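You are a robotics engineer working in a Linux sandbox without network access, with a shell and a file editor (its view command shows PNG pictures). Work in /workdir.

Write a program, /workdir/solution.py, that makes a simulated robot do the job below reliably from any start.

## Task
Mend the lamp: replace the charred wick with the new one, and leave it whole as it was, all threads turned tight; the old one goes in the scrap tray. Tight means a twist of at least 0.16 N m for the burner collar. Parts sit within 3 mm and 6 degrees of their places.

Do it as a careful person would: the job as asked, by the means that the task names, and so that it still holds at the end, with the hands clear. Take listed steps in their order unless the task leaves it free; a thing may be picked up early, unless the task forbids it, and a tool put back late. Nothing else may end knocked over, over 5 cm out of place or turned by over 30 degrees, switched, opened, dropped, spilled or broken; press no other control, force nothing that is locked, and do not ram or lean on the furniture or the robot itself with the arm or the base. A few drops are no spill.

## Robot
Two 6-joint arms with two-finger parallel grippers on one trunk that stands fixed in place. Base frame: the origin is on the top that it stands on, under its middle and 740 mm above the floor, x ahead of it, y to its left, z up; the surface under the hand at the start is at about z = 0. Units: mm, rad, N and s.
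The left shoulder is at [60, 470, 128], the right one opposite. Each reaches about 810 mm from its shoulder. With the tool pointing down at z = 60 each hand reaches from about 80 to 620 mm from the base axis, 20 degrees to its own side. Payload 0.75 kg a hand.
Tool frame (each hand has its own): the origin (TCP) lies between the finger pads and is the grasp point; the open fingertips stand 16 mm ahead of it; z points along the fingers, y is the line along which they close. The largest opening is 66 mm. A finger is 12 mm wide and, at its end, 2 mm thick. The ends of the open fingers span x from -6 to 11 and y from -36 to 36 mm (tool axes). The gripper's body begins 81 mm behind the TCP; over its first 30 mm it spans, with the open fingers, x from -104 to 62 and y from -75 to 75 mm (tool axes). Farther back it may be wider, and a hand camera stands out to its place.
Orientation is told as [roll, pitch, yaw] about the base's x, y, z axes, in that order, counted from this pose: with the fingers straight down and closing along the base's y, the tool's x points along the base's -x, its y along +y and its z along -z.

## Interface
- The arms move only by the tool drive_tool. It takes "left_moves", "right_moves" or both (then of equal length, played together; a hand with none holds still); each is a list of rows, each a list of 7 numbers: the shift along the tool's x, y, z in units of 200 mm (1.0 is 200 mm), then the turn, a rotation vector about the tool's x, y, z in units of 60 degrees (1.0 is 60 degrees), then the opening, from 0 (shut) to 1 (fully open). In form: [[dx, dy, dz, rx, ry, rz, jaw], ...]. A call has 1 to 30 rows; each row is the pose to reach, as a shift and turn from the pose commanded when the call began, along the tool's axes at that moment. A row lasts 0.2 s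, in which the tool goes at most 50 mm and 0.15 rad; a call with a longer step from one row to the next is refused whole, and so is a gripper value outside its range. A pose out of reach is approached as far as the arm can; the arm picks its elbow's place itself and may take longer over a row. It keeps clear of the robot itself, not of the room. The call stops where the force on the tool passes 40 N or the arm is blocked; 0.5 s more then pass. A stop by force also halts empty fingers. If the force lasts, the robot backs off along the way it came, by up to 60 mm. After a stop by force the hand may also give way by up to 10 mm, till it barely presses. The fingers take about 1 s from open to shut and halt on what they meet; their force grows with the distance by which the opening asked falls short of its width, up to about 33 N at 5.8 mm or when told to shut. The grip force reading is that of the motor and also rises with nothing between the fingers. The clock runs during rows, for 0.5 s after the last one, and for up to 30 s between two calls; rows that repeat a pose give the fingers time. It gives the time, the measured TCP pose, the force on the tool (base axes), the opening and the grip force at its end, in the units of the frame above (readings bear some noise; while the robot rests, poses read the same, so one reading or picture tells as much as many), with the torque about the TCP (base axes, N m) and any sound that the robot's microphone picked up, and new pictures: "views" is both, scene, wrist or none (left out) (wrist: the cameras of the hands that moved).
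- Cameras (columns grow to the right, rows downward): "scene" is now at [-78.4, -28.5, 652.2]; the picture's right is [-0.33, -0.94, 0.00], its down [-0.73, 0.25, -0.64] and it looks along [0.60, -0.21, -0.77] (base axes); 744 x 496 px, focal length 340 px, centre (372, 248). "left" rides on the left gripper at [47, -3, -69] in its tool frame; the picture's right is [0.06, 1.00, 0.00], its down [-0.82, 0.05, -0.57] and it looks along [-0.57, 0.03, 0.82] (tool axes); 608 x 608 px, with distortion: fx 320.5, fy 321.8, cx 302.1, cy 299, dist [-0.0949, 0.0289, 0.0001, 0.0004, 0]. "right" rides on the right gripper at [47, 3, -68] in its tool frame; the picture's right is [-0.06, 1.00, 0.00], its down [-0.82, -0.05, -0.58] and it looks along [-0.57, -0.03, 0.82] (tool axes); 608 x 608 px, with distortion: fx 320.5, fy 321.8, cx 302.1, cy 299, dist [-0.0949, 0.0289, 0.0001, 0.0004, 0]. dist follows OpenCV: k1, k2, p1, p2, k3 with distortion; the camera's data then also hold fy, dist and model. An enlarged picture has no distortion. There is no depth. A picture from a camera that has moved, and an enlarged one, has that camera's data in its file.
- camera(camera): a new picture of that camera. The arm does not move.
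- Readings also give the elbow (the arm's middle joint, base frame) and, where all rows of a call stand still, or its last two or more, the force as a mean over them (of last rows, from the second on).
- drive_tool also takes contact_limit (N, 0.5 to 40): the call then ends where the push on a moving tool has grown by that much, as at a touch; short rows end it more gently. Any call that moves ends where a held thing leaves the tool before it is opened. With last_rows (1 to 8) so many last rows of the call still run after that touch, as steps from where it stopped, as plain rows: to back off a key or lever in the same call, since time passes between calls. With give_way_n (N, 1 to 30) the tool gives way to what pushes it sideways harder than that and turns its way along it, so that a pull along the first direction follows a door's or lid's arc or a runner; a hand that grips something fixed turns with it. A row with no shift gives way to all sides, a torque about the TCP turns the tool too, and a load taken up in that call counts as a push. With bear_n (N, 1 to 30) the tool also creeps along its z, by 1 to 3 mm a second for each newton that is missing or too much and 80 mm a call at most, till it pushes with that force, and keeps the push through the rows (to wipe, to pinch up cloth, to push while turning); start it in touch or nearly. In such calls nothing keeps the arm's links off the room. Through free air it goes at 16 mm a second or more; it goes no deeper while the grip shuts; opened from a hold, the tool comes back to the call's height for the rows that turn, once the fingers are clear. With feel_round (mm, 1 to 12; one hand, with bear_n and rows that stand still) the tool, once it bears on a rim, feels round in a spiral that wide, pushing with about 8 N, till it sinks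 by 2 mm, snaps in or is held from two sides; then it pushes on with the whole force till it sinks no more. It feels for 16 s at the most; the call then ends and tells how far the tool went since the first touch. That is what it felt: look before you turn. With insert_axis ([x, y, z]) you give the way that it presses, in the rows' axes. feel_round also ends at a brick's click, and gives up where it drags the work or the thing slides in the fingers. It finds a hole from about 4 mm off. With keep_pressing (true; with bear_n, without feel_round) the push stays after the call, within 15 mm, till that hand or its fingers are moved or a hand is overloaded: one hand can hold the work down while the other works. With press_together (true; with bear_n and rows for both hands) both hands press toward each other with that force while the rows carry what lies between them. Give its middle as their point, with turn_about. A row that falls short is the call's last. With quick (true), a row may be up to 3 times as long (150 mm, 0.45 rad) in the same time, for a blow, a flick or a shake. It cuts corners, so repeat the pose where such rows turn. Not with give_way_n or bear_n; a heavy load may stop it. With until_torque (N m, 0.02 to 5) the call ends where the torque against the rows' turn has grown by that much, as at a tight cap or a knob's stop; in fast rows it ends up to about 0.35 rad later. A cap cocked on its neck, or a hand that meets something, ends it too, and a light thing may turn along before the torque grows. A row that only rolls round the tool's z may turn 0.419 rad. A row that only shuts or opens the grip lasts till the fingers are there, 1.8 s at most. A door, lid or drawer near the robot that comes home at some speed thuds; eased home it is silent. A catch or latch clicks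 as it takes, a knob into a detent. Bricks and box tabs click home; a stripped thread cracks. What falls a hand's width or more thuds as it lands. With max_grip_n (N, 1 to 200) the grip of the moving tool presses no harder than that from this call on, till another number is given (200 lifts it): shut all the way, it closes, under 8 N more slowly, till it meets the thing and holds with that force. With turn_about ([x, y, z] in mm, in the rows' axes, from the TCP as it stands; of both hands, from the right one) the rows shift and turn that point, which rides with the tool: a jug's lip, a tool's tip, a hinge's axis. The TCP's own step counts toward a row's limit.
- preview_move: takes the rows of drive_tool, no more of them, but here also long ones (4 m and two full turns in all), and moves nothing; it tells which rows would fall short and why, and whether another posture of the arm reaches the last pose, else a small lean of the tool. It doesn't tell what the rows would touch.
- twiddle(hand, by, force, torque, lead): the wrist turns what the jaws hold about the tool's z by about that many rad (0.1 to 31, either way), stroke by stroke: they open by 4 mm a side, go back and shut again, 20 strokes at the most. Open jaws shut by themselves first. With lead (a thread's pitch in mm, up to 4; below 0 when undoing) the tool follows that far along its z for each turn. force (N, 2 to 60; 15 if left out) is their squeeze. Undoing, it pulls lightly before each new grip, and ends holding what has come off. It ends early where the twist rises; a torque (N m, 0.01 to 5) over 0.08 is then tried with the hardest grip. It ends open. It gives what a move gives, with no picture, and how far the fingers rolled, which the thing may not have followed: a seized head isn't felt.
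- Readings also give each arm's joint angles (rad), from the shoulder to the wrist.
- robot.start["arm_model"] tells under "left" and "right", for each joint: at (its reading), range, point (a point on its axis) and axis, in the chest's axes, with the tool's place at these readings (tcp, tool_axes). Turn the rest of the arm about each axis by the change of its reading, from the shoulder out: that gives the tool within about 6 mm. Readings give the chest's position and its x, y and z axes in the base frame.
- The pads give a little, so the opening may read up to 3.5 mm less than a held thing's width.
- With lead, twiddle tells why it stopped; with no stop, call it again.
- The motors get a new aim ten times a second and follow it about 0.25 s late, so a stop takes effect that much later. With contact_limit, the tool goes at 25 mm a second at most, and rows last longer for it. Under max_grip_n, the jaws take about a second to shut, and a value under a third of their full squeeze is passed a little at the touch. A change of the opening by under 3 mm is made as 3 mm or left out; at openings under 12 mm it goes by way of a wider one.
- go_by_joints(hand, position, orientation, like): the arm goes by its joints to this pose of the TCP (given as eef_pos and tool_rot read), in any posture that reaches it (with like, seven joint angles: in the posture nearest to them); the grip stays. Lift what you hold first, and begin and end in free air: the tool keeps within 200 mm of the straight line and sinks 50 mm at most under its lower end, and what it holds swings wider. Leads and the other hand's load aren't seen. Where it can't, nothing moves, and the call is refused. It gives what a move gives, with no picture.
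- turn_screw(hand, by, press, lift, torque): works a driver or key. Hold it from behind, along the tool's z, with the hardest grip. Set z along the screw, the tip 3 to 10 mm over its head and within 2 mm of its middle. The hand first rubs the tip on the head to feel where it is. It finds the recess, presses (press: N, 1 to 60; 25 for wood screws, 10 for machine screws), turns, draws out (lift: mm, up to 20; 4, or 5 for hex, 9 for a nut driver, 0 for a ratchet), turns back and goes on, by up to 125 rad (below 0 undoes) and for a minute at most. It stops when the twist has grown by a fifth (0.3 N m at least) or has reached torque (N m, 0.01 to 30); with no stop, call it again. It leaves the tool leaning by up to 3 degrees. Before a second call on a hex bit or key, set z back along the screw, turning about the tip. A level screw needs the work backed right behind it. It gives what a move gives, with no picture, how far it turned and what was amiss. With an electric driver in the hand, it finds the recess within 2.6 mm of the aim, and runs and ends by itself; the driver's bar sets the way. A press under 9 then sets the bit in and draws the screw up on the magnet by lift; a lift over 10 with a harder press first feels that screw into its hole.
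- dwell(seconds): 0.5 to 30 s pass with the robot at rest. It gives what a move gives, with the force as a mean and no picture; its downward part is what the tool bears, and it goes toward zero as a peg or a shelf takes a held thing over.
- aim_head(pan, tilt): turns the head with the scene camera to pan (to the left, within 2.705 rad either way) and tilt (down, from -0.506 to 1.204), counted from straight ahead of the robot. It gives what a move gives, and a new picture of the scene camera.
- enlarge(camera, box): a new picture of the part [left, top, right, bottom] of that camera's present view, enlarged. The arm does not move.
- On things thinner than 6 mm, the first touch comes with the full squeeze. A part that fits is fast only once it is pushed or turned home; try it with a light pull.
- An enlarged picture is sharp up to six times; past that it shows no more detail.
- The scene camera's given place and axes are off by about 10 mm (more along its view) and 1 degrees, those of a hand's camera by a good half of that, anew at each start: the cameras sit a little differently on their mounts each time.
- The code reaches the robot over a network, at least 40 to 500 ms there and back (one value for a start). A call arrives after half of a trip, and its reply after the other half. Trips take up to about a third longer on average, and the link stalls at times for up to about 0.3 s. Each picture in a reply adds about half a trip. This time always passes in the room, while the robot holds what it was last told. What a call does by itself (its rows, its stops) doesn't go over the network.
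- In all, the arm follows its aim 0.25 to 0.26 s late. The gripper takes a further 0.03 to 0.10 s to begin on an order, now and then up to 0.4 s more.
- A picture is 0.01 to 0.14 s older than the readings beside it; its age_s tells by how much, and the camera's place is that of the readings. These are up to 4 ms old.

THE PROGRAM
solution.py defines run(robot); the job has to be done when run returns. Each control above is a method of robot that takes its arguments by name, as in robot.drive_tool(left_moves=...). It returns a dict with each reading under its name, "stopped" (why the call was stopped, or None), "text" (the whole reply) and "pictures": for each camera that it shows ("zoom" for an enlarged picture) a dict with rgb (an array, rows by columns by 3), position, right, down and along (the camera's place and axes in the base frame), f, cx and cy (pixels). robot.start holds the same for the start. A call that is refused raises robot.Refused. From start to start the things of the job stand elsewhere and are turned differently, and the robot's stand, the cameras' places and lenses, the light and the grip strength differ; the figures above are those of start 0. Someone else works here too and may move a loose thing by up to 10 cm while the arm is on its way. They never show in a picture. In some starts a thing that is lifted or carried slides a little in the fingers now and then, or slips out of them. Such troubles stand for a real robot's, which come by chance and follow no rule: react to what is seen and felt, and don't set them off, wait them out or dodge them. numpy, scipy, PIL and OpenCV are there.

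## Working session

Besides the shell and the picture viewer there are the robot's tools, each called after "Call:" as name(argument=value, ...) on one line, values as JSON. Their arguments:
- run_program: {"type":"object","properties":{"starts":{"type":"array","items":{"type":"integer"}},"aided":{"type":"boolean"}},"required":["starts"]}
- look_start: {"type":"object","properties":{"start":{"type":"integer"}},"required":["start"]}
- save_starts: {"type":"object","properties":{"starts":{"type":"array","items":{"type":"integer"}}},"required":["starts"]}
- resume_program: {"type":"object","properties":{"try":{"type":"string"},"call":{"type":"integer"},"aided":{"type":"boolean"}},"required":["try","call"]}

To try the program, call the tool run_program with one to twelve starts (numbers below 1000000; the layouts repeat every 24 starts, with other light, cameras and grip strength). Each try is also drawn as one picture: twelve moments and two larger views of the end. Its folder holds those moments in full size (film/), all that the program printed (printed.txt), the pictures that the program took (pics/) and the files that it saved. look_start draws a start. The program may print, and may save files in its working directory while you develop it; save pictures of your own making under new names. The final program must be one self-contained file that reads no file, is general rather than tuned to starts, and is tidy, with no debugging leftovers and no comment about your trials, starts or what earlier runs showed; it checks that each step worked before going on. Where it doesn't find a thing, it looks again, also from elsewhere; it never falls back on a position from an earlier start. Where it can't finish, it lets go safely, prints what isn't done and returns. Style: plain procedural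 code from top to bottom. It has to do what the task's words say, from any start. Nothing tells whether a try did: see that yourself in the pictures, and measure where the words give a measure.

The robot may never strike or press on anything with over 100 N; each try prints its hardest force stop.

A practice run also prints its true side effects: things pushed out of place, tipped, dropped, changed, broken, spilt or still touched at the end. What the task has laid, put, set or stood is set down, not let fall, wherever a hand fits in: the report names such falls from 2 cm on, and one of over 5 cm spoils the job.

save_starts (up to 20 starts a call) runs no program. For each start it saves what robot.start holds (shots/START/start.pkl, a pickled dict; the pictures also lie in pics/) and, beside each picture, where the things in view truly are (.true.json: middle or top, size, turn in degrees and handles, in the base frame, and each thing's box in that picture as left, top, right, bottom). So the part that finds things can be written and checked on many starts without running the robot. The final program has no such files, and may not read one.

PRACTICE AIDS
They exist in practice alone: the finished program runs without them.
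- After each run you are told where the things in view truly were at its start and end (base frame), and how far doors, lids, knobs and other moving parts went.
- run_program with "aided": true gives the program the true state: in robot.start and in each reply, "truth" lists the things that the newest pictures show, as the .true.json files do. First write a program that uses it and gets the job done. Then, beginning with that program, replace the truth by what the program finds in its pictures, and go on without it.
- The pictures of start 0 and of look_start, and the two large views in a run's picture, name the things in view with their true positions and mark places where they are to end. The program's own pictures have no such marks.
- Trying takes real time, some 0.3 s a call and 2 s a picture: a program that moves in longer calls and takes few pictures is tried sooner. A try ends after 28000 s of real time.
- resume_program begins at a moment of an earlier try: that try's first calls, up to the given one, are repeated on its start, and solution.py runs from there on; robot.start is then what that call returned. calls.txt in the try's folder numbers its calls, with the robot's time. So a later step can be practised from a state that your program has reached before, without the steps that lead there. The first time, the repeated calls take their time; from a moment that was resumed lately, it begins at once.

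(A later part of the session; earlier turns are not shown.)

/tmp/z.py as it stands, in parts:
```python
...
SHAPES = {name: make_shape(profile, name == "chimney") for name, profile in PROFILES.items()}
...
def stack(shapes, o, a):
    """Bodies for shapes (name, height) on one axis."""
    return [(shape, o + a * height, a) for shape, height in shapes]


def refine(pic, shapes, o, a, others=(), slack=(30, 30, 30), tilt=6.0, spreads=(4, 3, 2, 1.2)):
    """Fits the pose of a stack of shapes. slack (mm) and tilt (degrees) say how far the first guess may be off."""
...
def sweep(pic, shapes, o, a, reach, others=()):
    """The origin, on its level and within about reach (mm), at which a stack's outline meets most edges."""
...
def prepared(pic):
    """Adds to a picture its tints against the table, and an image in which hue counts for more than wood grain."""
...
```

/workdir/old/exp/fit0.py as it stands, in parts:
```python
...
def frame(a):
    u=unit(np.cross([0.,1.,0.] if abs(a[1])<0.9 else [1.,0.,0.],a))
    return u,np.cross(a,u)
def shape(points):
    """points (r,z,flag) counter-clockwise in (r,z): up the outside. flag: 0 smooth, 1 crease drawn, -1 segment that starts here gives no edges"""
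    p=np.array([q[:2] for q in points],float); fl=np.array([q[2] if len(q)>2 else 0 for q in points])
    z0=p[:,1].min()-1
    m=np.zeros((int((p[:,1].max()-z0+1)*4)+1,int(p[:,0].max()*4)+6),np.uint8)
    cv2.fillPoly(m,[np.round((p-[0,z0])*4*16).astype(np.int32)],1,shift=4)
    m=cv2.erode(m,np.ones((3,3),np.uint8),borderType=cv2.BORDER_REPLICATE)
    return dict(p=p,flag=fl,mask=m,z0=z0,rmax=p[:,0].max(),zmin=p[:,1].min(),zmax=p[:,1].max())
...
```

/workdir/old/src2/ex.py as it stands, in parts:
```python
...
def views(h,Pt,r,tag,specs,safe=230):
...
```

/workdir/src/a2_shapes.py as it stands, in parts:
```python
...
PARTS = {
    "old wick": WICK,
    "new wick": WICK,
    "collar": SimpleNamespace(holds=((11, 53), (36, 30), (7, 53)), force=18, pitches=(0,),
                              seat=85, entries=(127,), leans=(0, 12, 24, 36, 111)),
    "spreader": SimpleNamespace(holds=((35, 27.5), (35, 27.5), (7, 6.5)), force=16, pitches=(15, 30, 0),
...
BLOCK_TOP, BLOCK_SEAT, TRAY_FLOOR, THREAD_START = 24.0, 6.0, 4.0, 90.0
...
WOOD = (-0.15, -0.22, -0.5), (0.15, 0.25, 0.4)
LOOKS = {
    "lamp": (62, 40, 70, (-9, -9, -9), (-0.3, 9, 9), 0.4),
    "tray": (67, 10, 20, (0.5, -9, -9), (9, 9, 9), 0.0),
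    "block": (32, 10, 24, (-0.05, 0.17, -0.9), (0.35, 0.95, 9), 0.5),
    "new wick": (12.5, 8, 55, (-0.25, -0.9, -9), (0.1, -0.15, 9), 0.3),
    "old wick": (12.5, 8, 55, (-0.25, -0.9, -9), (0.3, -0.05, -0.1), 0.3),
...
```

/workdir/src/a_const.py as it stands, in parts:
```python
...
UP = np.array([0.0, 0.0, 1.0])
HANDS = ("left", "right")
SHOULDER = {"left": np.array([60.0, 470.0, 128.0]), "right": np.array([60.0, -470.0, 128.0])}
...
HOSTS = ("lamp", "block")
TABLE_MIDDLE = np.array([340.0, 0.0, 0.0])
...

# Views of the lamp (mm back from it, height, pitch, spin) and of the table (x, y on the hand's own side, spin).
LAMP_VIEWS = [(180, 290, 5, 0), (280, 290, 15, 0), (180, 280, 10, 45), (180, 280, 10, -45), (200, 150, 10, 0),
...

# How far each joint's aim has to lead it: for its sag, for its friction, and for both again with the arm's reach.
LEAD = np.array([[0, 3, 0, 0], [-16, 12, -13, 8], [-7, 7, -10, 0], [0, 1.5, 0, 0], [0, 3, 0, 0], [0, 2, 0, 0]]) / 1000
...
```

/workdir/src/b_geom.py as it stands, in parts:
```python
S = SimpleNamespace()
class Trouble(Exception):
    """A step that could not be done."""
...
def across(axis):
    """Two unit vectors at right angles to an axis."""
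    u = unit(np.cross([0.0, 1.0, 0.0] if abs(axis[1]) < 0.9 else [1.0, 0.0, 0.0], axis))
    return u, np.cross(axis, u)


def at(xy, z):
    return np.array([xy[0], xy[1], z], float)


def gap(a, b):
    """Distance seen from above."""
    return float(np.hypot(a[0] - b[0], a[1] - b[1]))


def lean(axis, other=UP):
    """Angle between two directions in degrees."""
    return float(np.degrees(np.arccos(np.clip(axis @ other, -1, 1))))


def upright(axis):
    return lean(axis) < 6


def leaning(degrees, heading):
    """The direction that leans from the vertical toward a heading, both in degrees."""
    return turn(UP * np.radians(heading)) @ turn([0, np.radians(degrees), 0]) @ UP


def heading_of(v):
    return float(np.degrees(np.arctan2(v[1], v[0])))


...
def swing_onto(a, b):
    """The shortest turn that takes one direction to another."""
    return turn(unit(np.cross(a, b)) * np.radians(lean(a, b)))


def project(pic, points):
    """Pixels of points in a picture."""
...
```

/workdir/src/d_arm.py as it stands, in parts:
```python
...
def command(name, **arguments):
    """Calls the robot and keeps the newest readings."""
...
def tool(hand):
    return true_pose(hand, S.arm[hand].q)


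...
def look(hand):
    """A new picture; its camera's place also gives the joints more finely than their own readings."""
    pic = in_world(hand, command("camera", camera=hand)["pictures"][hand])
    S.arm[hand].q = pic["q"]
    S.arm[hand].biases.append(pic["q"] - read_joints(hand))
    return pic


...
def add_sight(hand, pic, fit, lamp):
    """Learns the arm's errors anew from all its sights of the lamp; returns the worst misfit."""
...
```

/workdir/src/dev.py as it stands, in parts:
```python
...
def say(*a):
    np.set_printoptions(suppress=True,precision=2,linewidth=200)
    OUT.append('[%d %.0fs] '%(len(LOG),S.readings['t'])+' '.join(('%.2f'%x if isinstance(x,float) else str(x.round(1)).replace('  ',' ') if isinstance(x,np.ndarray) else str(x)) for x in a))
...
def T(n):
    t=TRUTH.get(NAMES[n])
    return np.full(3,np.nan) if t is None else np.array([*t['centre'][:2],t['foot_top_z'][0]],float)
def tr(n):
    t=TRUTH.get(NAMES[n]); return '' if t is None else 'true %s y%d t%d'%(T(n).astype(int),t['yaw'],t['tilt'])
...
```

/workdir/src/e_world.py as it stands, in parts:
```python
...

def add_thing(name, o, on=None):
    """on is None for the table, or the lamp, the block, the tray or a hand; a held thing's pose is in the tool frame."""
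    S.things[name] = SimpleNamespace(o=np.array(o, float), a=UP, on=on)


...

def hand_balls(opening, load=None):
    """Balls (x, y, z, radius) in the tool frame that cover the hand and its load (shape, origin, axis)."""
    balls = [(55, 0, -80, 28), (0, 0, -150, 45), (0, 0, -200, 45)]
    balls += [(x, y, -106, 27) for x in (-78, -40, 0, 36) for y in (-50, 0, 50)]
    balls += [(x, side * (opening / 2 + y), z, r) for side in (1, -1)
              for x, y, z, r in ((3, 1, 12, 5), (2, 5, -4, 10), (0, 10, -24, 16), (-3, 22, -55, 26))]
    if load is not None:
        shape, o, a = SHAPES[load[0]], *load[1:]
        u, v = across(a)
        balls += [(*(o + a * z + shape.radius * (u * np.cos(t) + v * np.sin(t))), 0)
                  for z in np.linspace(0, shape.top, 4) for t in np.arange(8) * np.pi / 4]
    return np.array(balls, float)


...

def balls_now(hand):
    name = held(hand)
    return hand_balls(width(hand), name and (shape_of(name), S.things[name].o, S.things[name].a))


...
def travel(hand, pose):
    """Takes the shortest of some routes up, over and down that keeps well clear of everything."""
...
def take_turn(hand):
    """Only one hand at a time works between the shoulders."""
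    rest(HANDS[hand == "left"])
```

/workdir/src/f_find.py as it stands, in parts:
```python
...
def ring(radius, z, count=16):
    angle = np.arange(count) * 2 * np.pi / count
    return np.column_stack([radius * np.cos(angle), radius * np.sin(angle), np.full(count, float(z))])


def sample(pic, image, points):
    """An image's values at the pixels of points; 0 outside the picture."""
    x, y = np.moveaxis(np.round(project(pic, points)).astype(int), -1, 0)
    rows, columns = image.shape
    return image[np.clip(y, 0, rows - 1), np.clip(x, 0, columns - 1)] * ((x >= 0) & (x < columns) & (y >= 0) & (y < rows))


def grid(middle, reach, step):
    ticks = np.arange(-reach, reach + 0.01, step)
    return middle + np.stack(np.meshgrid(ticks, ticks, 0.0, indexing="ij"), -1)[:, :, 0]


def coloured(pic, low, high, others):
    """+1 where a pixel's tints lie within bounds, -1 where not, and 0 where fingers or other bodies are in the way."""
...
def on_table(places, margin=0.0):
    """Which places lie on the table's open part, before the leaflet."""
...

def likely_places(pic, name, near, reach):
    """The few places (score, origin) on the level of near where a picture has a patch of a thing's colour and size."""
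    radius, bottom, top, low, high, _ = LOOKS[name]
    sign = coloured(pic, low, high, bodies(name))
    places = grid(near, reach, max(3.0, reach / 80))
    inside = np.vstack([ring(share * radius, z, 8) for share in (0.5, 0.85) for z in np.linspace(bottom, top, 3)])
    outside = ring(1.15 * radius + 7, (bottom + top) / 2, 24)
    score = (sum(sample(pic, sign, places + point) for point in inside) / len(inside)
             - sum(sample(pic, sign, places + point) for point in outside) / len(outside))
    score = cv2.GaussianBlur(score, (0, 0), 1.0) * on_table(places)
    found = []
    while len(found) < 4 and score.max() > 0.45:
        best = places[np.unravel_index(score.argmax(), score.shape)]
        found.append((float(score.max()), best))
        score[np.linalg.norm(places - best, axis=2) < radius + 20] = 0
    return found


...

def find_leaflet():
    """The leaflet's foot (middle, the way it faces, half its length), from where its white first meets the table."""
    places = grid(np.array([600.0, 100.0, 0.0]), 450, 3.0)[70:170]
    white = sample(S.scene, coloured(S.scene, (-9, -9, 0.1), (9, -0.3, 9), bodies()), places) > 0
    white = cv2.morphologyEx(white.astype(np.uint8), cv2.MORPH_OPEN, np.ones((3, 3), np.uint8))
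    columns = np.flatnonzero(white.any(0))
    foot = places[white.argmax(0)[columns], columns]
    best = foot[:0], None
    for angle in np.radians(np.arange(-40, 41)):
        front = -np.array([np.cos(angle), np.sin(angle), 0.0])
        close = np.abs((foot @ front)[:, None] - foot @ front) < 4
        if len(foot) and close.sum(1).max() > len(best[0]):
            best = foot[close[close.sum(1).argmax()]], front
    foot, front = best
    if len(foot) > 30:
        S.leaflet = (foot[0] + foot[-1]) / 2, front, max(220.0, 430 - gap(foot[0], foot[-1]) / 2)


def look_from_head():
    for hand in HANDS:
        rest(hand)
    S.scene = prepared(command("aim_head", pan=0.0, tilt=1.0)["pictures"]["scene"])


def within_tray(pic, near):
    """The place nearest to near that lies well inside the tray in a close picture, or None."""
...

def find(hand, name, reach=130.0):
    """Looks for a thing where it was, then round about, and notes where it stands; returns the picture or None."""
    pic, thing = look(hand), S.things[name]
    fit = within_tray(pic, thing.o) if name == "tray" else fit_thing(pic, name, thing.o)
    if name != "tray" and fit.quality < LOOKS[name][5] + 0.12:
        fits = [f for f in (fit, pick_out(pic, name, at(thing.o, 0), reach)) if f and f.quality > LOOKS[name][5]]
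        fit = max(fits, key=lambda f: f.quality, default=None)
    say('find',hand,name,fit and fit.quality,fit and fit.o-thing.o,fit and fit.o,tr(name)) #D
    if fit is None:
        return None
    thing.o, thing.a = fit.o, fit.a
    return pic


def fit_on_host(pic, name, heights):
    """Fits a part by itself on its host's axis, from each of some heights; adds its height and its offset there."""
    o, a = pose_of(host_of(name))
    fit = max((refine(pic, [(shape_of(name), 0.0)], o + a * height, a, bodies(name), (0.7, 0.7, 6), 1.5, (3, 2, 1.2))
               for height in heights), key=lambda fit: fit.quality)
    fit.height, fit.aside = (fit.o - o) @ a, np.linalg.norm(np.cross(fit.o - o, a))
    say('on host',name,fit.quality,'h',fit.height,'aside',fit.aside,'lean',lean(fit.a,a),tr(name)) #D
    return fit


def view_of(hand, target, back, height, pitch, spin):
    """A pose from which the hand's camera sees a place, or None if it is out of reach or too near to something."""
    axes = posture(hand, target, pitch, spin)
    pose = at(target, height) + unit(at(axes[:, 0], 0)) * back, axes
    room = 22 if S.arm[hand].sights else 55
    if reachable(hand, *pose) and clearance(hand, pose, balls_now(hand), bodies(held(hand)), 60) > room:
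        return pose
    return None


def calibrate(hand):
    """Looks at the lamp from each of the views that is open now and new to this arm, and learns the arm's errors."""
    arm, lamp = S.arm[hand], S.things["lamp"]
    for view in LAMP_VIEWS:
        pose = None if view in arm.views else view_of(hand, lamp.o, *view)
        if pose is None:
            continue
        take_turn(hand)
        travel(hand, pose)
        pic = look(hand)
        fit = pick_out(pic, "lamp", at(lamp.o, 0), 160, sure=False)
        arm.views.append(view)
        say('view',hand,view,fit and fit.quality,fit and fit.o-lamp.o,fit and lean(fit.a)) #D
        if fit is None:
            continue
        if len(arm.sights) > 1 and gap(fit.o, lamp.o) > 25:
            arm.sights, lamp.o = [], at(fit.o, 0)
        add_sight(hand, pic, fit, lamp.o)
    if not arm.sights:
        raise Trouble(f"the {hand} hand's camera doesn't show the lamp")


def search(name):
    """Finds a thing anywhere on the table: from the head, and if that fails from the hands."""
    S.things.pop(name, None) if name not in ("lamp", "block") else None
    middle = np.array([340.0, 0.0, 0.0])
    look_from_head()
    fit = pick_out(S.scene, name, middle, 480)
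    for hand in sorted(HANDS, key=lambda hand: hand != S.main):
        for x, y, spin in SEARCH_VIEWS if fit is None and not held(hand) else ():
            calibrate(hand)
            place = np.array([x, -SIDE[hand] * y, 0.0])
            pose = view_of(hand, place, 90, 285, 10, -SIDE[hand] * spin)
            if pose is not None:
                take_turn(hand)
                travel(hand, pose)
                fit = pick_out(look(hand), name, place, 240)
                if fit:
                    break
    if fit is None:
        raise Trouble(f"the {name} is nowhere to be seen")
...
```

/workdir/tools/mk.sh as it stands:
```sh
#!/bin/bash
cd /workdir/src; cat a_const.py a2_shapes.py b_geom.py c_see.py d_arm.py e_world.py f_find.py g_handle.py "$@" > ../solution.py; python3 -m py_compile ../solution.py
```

```bash
cd /workdir; python3 - <<'EOF'
def sub(f,a,b,n=1):
    s=open('src/'+f).read(); assert s.count(a)>=1,(f,a); open('src/'+f,'w').write(s.replace(a,b) if n==0 else s.replace(a,b,n))
def between(f,a,b,new):
    s=open('src/'+f).read(); i=s.index(a); j=s.index(b,i) if b else len(s); open('src/'+f,'w').write(s[:i]+new+s[j:])
between('e_world.py','def add_thing','def hand_balls','''def add_thing(name, o, on=None, a=UP):
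    """on is None for the table, or the tray, a host or a hand; on a host or in a hand the pose is counted from that."""
    S.things[name] = SimpleNamespace(o=np.array(o, float), a=a, on=on)


def shape_of(name):
    return "base" if name == "lamp" else name.split()[-1]


def host_of(name):
    """The thing that has to be seen to know where this one is."""
    return S.things[name].on if S.things[name].on in HOSTS else name


def frame_of(on):
    """Origin and axes of a hand or a host, or else of the base frame."""
    if on in HANDS:
        return tool(on)
    if on in HOSTS:
        return S.things[on].o, swing_onto(UP, S.things[on].a)
    return np.zeros(3), np.eye(3)


def pose_of(name):
    thing = S.things[name]
    origin, axes = frame_of(thing.on)
    return origin + axes @ thing.o, axes @ thing.a


def held(hand):
    return next((name for name, thing in S.things.items() if thing.on == hand), None)


def pile(name):
    """The shapes (name, height) of a thing and of all that sits straight on it."""
    riders = [(shape_of(part), thing.o[2]) for part, thing in S.things.items()
              if name in HOSTS and thing.on == name and not thing.o[:2].any()]
    return [(shape_of(name), 0.0)] + [("tube", 0.0)] * (name == "lamp") + riders


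def bodies(*without):
    """The bodies of all things but the named ones and what sits on those."""
    found = []
    for name in S.things:
        if name not in without and host_of(name) not in without:
            found += stack(pile(name)[:2 if name == "lamp" else 1], *pose_of(name))
    return found


def extent(name, a):
    """The heights over its origin of a thing's lowest and highest points when it has this axis."""
    r, z = SHAPES[shape_of(name)].p.T
    return (z * a[2] - r * np.hypot(*a[:2])).min(), (z * a[2] + r * np.hypot(*a[:2])).max()


def resting(name, place, a):
    """The origin of a thing that touches the table with this axis, its middle over a place."""
    return at(place - a * SHAPES[shape_of(name)].top / 2, -extent(name, a)[0])


''')
sub('e_world.py','''def balls_now(hand):''','''def body_height(pose):
    """How far the gripper's body and its camera are above the table."""
    corners = pose[0] + np.array([[x, y, -81.0] for x in (-104, 62) for y in (-75, 75)]) @ pose[1].T
    return min(corners[:, 2].min(), (pose[0] + pose[1] @ [55, 0, -80])[2] - 28)


def balls_now(hand):''')

between('f_find.py','def likely_places','def find_leaflet','''def stances(name):
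    """The axes with which a thing can rest on the table."""
    if name not in PARTS:
        return [UP]
    return [UP, -UP] + [leaning(PARTS[name].leans[-1], heading) for heading in range(0, 360, 15)]


def likely_places(pic, name, near, reach, axes):
    """The few places on the table, with their scores, where a picture has a patch of a thing's colour and size."""
    radius, bottom, top, low, high, _ = LOOKS[name]
    sign = coloured(pic, low, high, bodies(name))
    places, score = grid(at(near, 0), reach, max(3.0, reach / 80)), -1.0
    body = np.vstack([ring(share * radius, z, 8) for share in (0.5, 0.85) for z in np.linspace(bottom, top, 3)])
    for a in axes[:1] + axes[2:14:3]:
        inside = resting(name, np.zeros(3), a) + body @ np.array([*across(a), a])
        outside = ring(1.15 * max(radius, 0.9 * np.hypot(*inside.T[:2]).max()) + 7, inside[:, 2].mean(), 24)
        score = np.maximum(score, sum(sample(pic, sign, places + point) for point in inside) / len(inside)
                           - sum(sample(pic, sign, places + point) for point in outside) / len(outside))
    score = cv2.GaussianBlur(score, (0, 0), 1.0) * on_table(places)
    found = []
    while len(found) < 4 and score.max() > 0.45:
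        best = places[np.unravel_index(score.argmax(), score.shape)]
        found.append((float(score.max()), best))
        score[np.linalg.norm(places - best, axis=2) < radius + 20] = 0
    return found


def fit_thing(pic, name, o, a=UP, reach=0.0, sure=True):
    """Fits a thing that rests near o; unless sure, the camera's own height and lean are still in doubt."""
    shapes, others, a = pile(name), bodies(name), UP if upright(a) else a
    if reach:
        o = sweep(pic, shapes, o, a, reach, others)
    if not sure:
        return refine(pic, shapes, o, a, others, (30, 30, 25), 4.0, (9, 7, 5, 4, 3, 2, 1.5, 1.2))
    if upright(a):
        return refine(pic, shapes, o, a, others, (20, 20, 0.7), 0.3, (3, 2, 1.2))
    return refine(pic, shapes, o, a, others, (20, 20, 2), 6.0, (4, 3, 2, 1.2))


def enlarged_scene(name, o):
    top = SHAPES[shape_of(name)].top
    half = np.clip(1.7 * max(top, 2 * LOOKS[name][0]) * S.scene["f"] / np.linalg.norm(o - S.scene["position"]) / 2, 42, 99)
    half = np.array([1.5 * half, half])
    middle = np.clip(project(S.scene, o + UP * top / 2), half, np.array(S.scene["rgb"].shape[1::-1]) - half - 1)
    box = [int(v) for v in (*(middle - half), *(middle + half))]
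    return prepared(command("enlarge", camera="scene", box=box)["pictures"]["zoom"])


def best_of(name, fits):
    """The best of some fits of a thing, or None if none is good enough."""
    return max((fit for fit in fits if fit and fit.quality > LOOKS[name][5]), key=lambda fit: fit.quality, default=None)


def convincing(name, fit):
    return fit is not None and fit.quality > LOOKS[name][5] + 0.12


def pick_out(pic, name, near, reach, axes=(UP,), sure=True):
    """The fit of a thing that rests with one of these axes within reach of near in a picture, or None."""
    best = None
    for score, place in likely_places(pic, name, near, reach, axes):
        if name == "tray":
            return SimpleNamespace(o=place, a=UP, quality=score)
        view = enlarged_scene(name, place) if pic is S.scene else pic
        spread = 32 if name in ("block", "chimney") else 20
        best = best_of(name, [best] + [fit_thing(view, name, resting(name, place, a), a, spread, sure) for a in axes])
        if convincing(name, best):
            break
    return best


''')
between('f_find.py','def find(hand','def view_of','''def find(hand, name, reach=130.0):
    """Looks for a thing where it was, then round about, and notes where it is; returns the picture or None."""
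    pic, thing = look(hand), S.things[name]
    if name == "tray":
        fit = within_tray(pic, thing.o)
    else:
        fit = best_of(name, [fit_thing(pic, name, thing.o, thing.a)])
        if not convincing(name, fit):
            fit = best_of(name, [fit, pick_out(pic, name, thing.o, reach, [thing.a])])
    say('find',hand,name,fit and fit.quality,fit and fit.o-thing.o,fit and fit.o,fit and lean(fit.a),tr(name)) #D
    if fit is None:
        return None
    thing.o, thing.a = fit.o, fit.a
    return pic


def fit_on_host(pic, name, host, guesses, slack=0.7, tilt=1.5):
    """Fits a part by itself on a host, from each of some poses; these and the result are counted from the host."""
    origin, axes = frame_of(host)
    fits = [refine(pic, [(shape_of(name), 0.0)], origin + axes @ o, axes @ a, bodies(name), (slack, slack, 6), tilt,
                   (3, 2, 1.2)) for o, a in guesses]
    fit = max(fits, key=lambda fit: fit.quality)
    fit.o, fit.a = axes.T @ (fit.o - origin), axes.T @ fit.a
    say('on host',name,fit.quality,fit.o,'lean',lean(fit.a),tr(name)) #D
    return best_of(name, [fit])


def fit_lodged(pic, name, host):
    """Fits a part that may sit at any height on a host, straight or cocked."""
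    heights = np.arange(seat_of(name, host) - 5, top_of(host, name) + 5, 5)
    straight = fit_on_host(pic, name, host, [(UP * height, UP) for height in heights])
    axes = [UP] + [leaning(angle, heading) for angle in (12, 26) for heading in range(0, 360, 60)]
    cocked = fit_on_host(pic, name, host, [(UP * height, a) for height in heights[1::2] for a in axes], 5.0, 10.0)
    return straight if straight and straight.quality > (cocked.quality if cocked else 0) - 0.04 else cocked


def seat_of(name, host):
    """The height of a part's origin when it rests on the lamp, in the block or in the tray."""
    if host == "lamp":
        return THREAD_START if name == "collar" else PARTS[name].seat
    return BLOCK_SEAT if host == "block" else TRAY_FLOOR


def top_of(host, without):
    """The height of a host with all that it bears but one part."""
    return max(height + SHAPES[shape].top for shape, height in pile(host) if shape != shape_of(without))


def note_on_host(name, host, fit):
    """Notes a part's fitted pose on a host, or its seat if that is where it is; returns whether it is."""
    seat = PARTS[name].seat if host == "lamp" else BLOCK_SEAT
    seated = lean(fit.a) < 4 and gap(fit.o, UP) < 3 and seat - 3 < fit.o[2] < seat_of(name, host) + 3
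    if seated:
        add_thing(name, UP * np.clip(fit.o[2], seat, seat_of(name, host)), host)
    else:
        add_thing(name, fit.o, host, fit.a)
    return seated


''')
between('f_find.py','def calibrate(hand)',None,'''def calibrate(hand):
    """Looks at the lamp from each of the views that is open now and new to this arm, and learns the arm's errors."""
    arm, lamp = S.arm[hand], S.things["lamp"]
    for view in LAMP_VIEWS:
        pose = None if view in arm.views else view_of(hand, lamp.o, *view)
        if pose is None:
            continue
        take_turn(hand)
        travel(hand, pose)
        pic = look(hand)
        fit = pick_out(pic, "lamp", lamp.o, 160, sure=False)
        arm.views.append(view)
        say('view',hand,view,fit and fit.quality,fit and fit.o-lamp.o,fit and lean(fit.a)) #D
        if fit and gap(fit.o, lamp.o) > (60, 25, 12)[min(len(arm.sights), 2)]:
            lamp.o = at(fit.o, 0)
        elif fit:
            add_sight(hand, pic, fit, lamp.o)
    if not arm.sights:
        arm.views.clear()
        raise Trouble(f"the {hand} hand's camera doesn't show the lamp")


def take_view(target, views):
    """Brings a hand to the first of some views of a place that is open; returns the hand or None."""
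    for hand in sorted(HANDS, key=lambda hand: hand != S.main):
        for view in views if not held(hand) else ():
            if view_of(hand, target, *view) is not None:
                calibrate(hand)
                take_turn(hand)
                travel(hand, view_of(hand, target, *view))
                return hand
    return None


def search(name, rival=None):
    """Finds a thing anywhere on the table, from the head and then from the hands; a rival fit may make that needless."""
    look_from_head()
    fit = pick_out(S.scene, name, TABLE_MIDDLE, 480, stances(name))
    say('head sees',name,fit and fit.quality,fit and fit.o,fit and lean(fit.a),fit and heading_of(fit.a),tr(name)) #D
    places = [fit.o] * (fit is not None) + [S.things["lamp"].o + [x, y, 0] for x, y in SEARCH_PLACES]
    for place in places if name != "lamp" else ():
        if convincing(name, rival) and best_of(name, [fit, rival]) is rival:
            break
        hand = take_view(place, CLOSE_VIEWS if fit and place is fit.o else WIDE_VIEWS)
        close = hand and pick_out(look(hand), name, place, 200, stances(name))
        say('hand sees',name,place,hand,close and close.quality,close and close.o,close and lean(close.a),close and heading_of(close.a),tr(name)) #D
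        fit = close if convincing(name, close) else best_of(name, [fit, close])
        if convincing(name, fit):
            break
    fit = best_of(name, [fit, rival])
    if fit is None:
        raise Trouble(f"the {name} is nowhere to be seen")
    if fit is rival:
        note_on_host(name, fit.host, fit)
    else:
        in_tray = name in PARTS and "tray" in S.things and gap(fit.o + 20 * fit.a, S.things["tray"].o) < 60
        add_thing(name, fit.o, "tray" if in_tray else None, fit.a)


def locate(name):
    """Finds a part that may have fallen: on the lamp or the block if it was near them, or on the table."""
    last, rival = pose_of(name)[0], None
    for host in HOSTS:
        if gap(last, S.things[host].o) < 90:
            hand = take_view(S.things[host].o, HOST_VIEWS[host])
            add_thing(name, -1000 * UP)
            pic = hand and find(hand, host)
            rival = pic and fit_lodged(pic, name, host)
            if rival:
                rival.host = host
                note_on_host(name, host, rival)
                break
    search(name, rival)


def survey():
    """Finds the leaflet, the lamp with its parts, the tray, the block and the new wick."""
    look_from_head()
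    find_leaflet()
    add_thing("lamp", TABLE_MIDDLE)
    for name in ("old wick", "collar", "spreader", "gallery", "chimney"):
        add_thing(name, UP * PARTS[name].seat, "lamp")
    missing = []
    for name in ("lamp", "tray", "block", "new wick"):
        fit = pick_out(S.scene, name, TABLE_MIDDLE, 400, sure=name != "lamp")
        say('survey',name,fit and fit.quality,fit and fit.o,tr(name)) #D
        if fit:
            add_thing(name, at(fit.o, 0))
        else:
            missing.append(name)
    if "lamp" in missing:
        raise Trouble("the lamp is nowhere to be seen")
    places = grid(TABLE_MIDDLE, 600, 5.0)
    bare = sample(S.scene, coloured(S.scene, *WOOD, bodies()), places) > 0
    S.bare = places[::4, ::4][(cv2.blur(bare.astype(np.float32), (19, 19)) > 0.96)[::4, ::4]]
    S.main = min(HANDS, key=lambda hand: gap(SHOULDER[hand], S.things["lamp"].o))
    calibrate(S.main)
    for name in missing:
        search(name)
''')
between('a_const.py','# Views of the lamp','# How far each','''# Views of a place (mm back from it, height, pitch, spin), and the places round the lamp to which a search goes.
LAMP_VIEWS = [(180, 290, 5, 0), (280, 290, 15, 0), (180, 280, 10, 45), (180, 280, 10, -45), (200, 150, 10, 0),
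              (30, 300, 25, 0), (0, 205, 0, 0), (0, 205, 0, 85), (0, 205, 0, -85), (120, 200, 25, 0)]
WIDE_VIEWS = [(back, 285, pitch, spin) for spin in (0, 45, -45) for back, pitch in ((60, 10), (0, 0), (130, 20))]
CLOSE_VIEWS = [(20, height, pitch, spin) for height in (130, 200) for spin in (0, 50, -50) for pitch in (0, 20)]
CLOSE_VIEWS += WIDE_VIEWS
HOST_VIEWS = {"lamp": [(110, height, 20, spin) for height in (215, 280) for spin in (0, 45, -45)] + LAMP_VIEWS,
              "block": CLOSE_VIEWS}
SEARCH_PLACES = [(120, 0), (70, 130), (70, -130), (-80, 120), (-80, -120), (-150, 0), (60, 320), (60, -320),
                 (-150, 280), (-150, -280)]

''')
EOF
```

```text
(no output)
```

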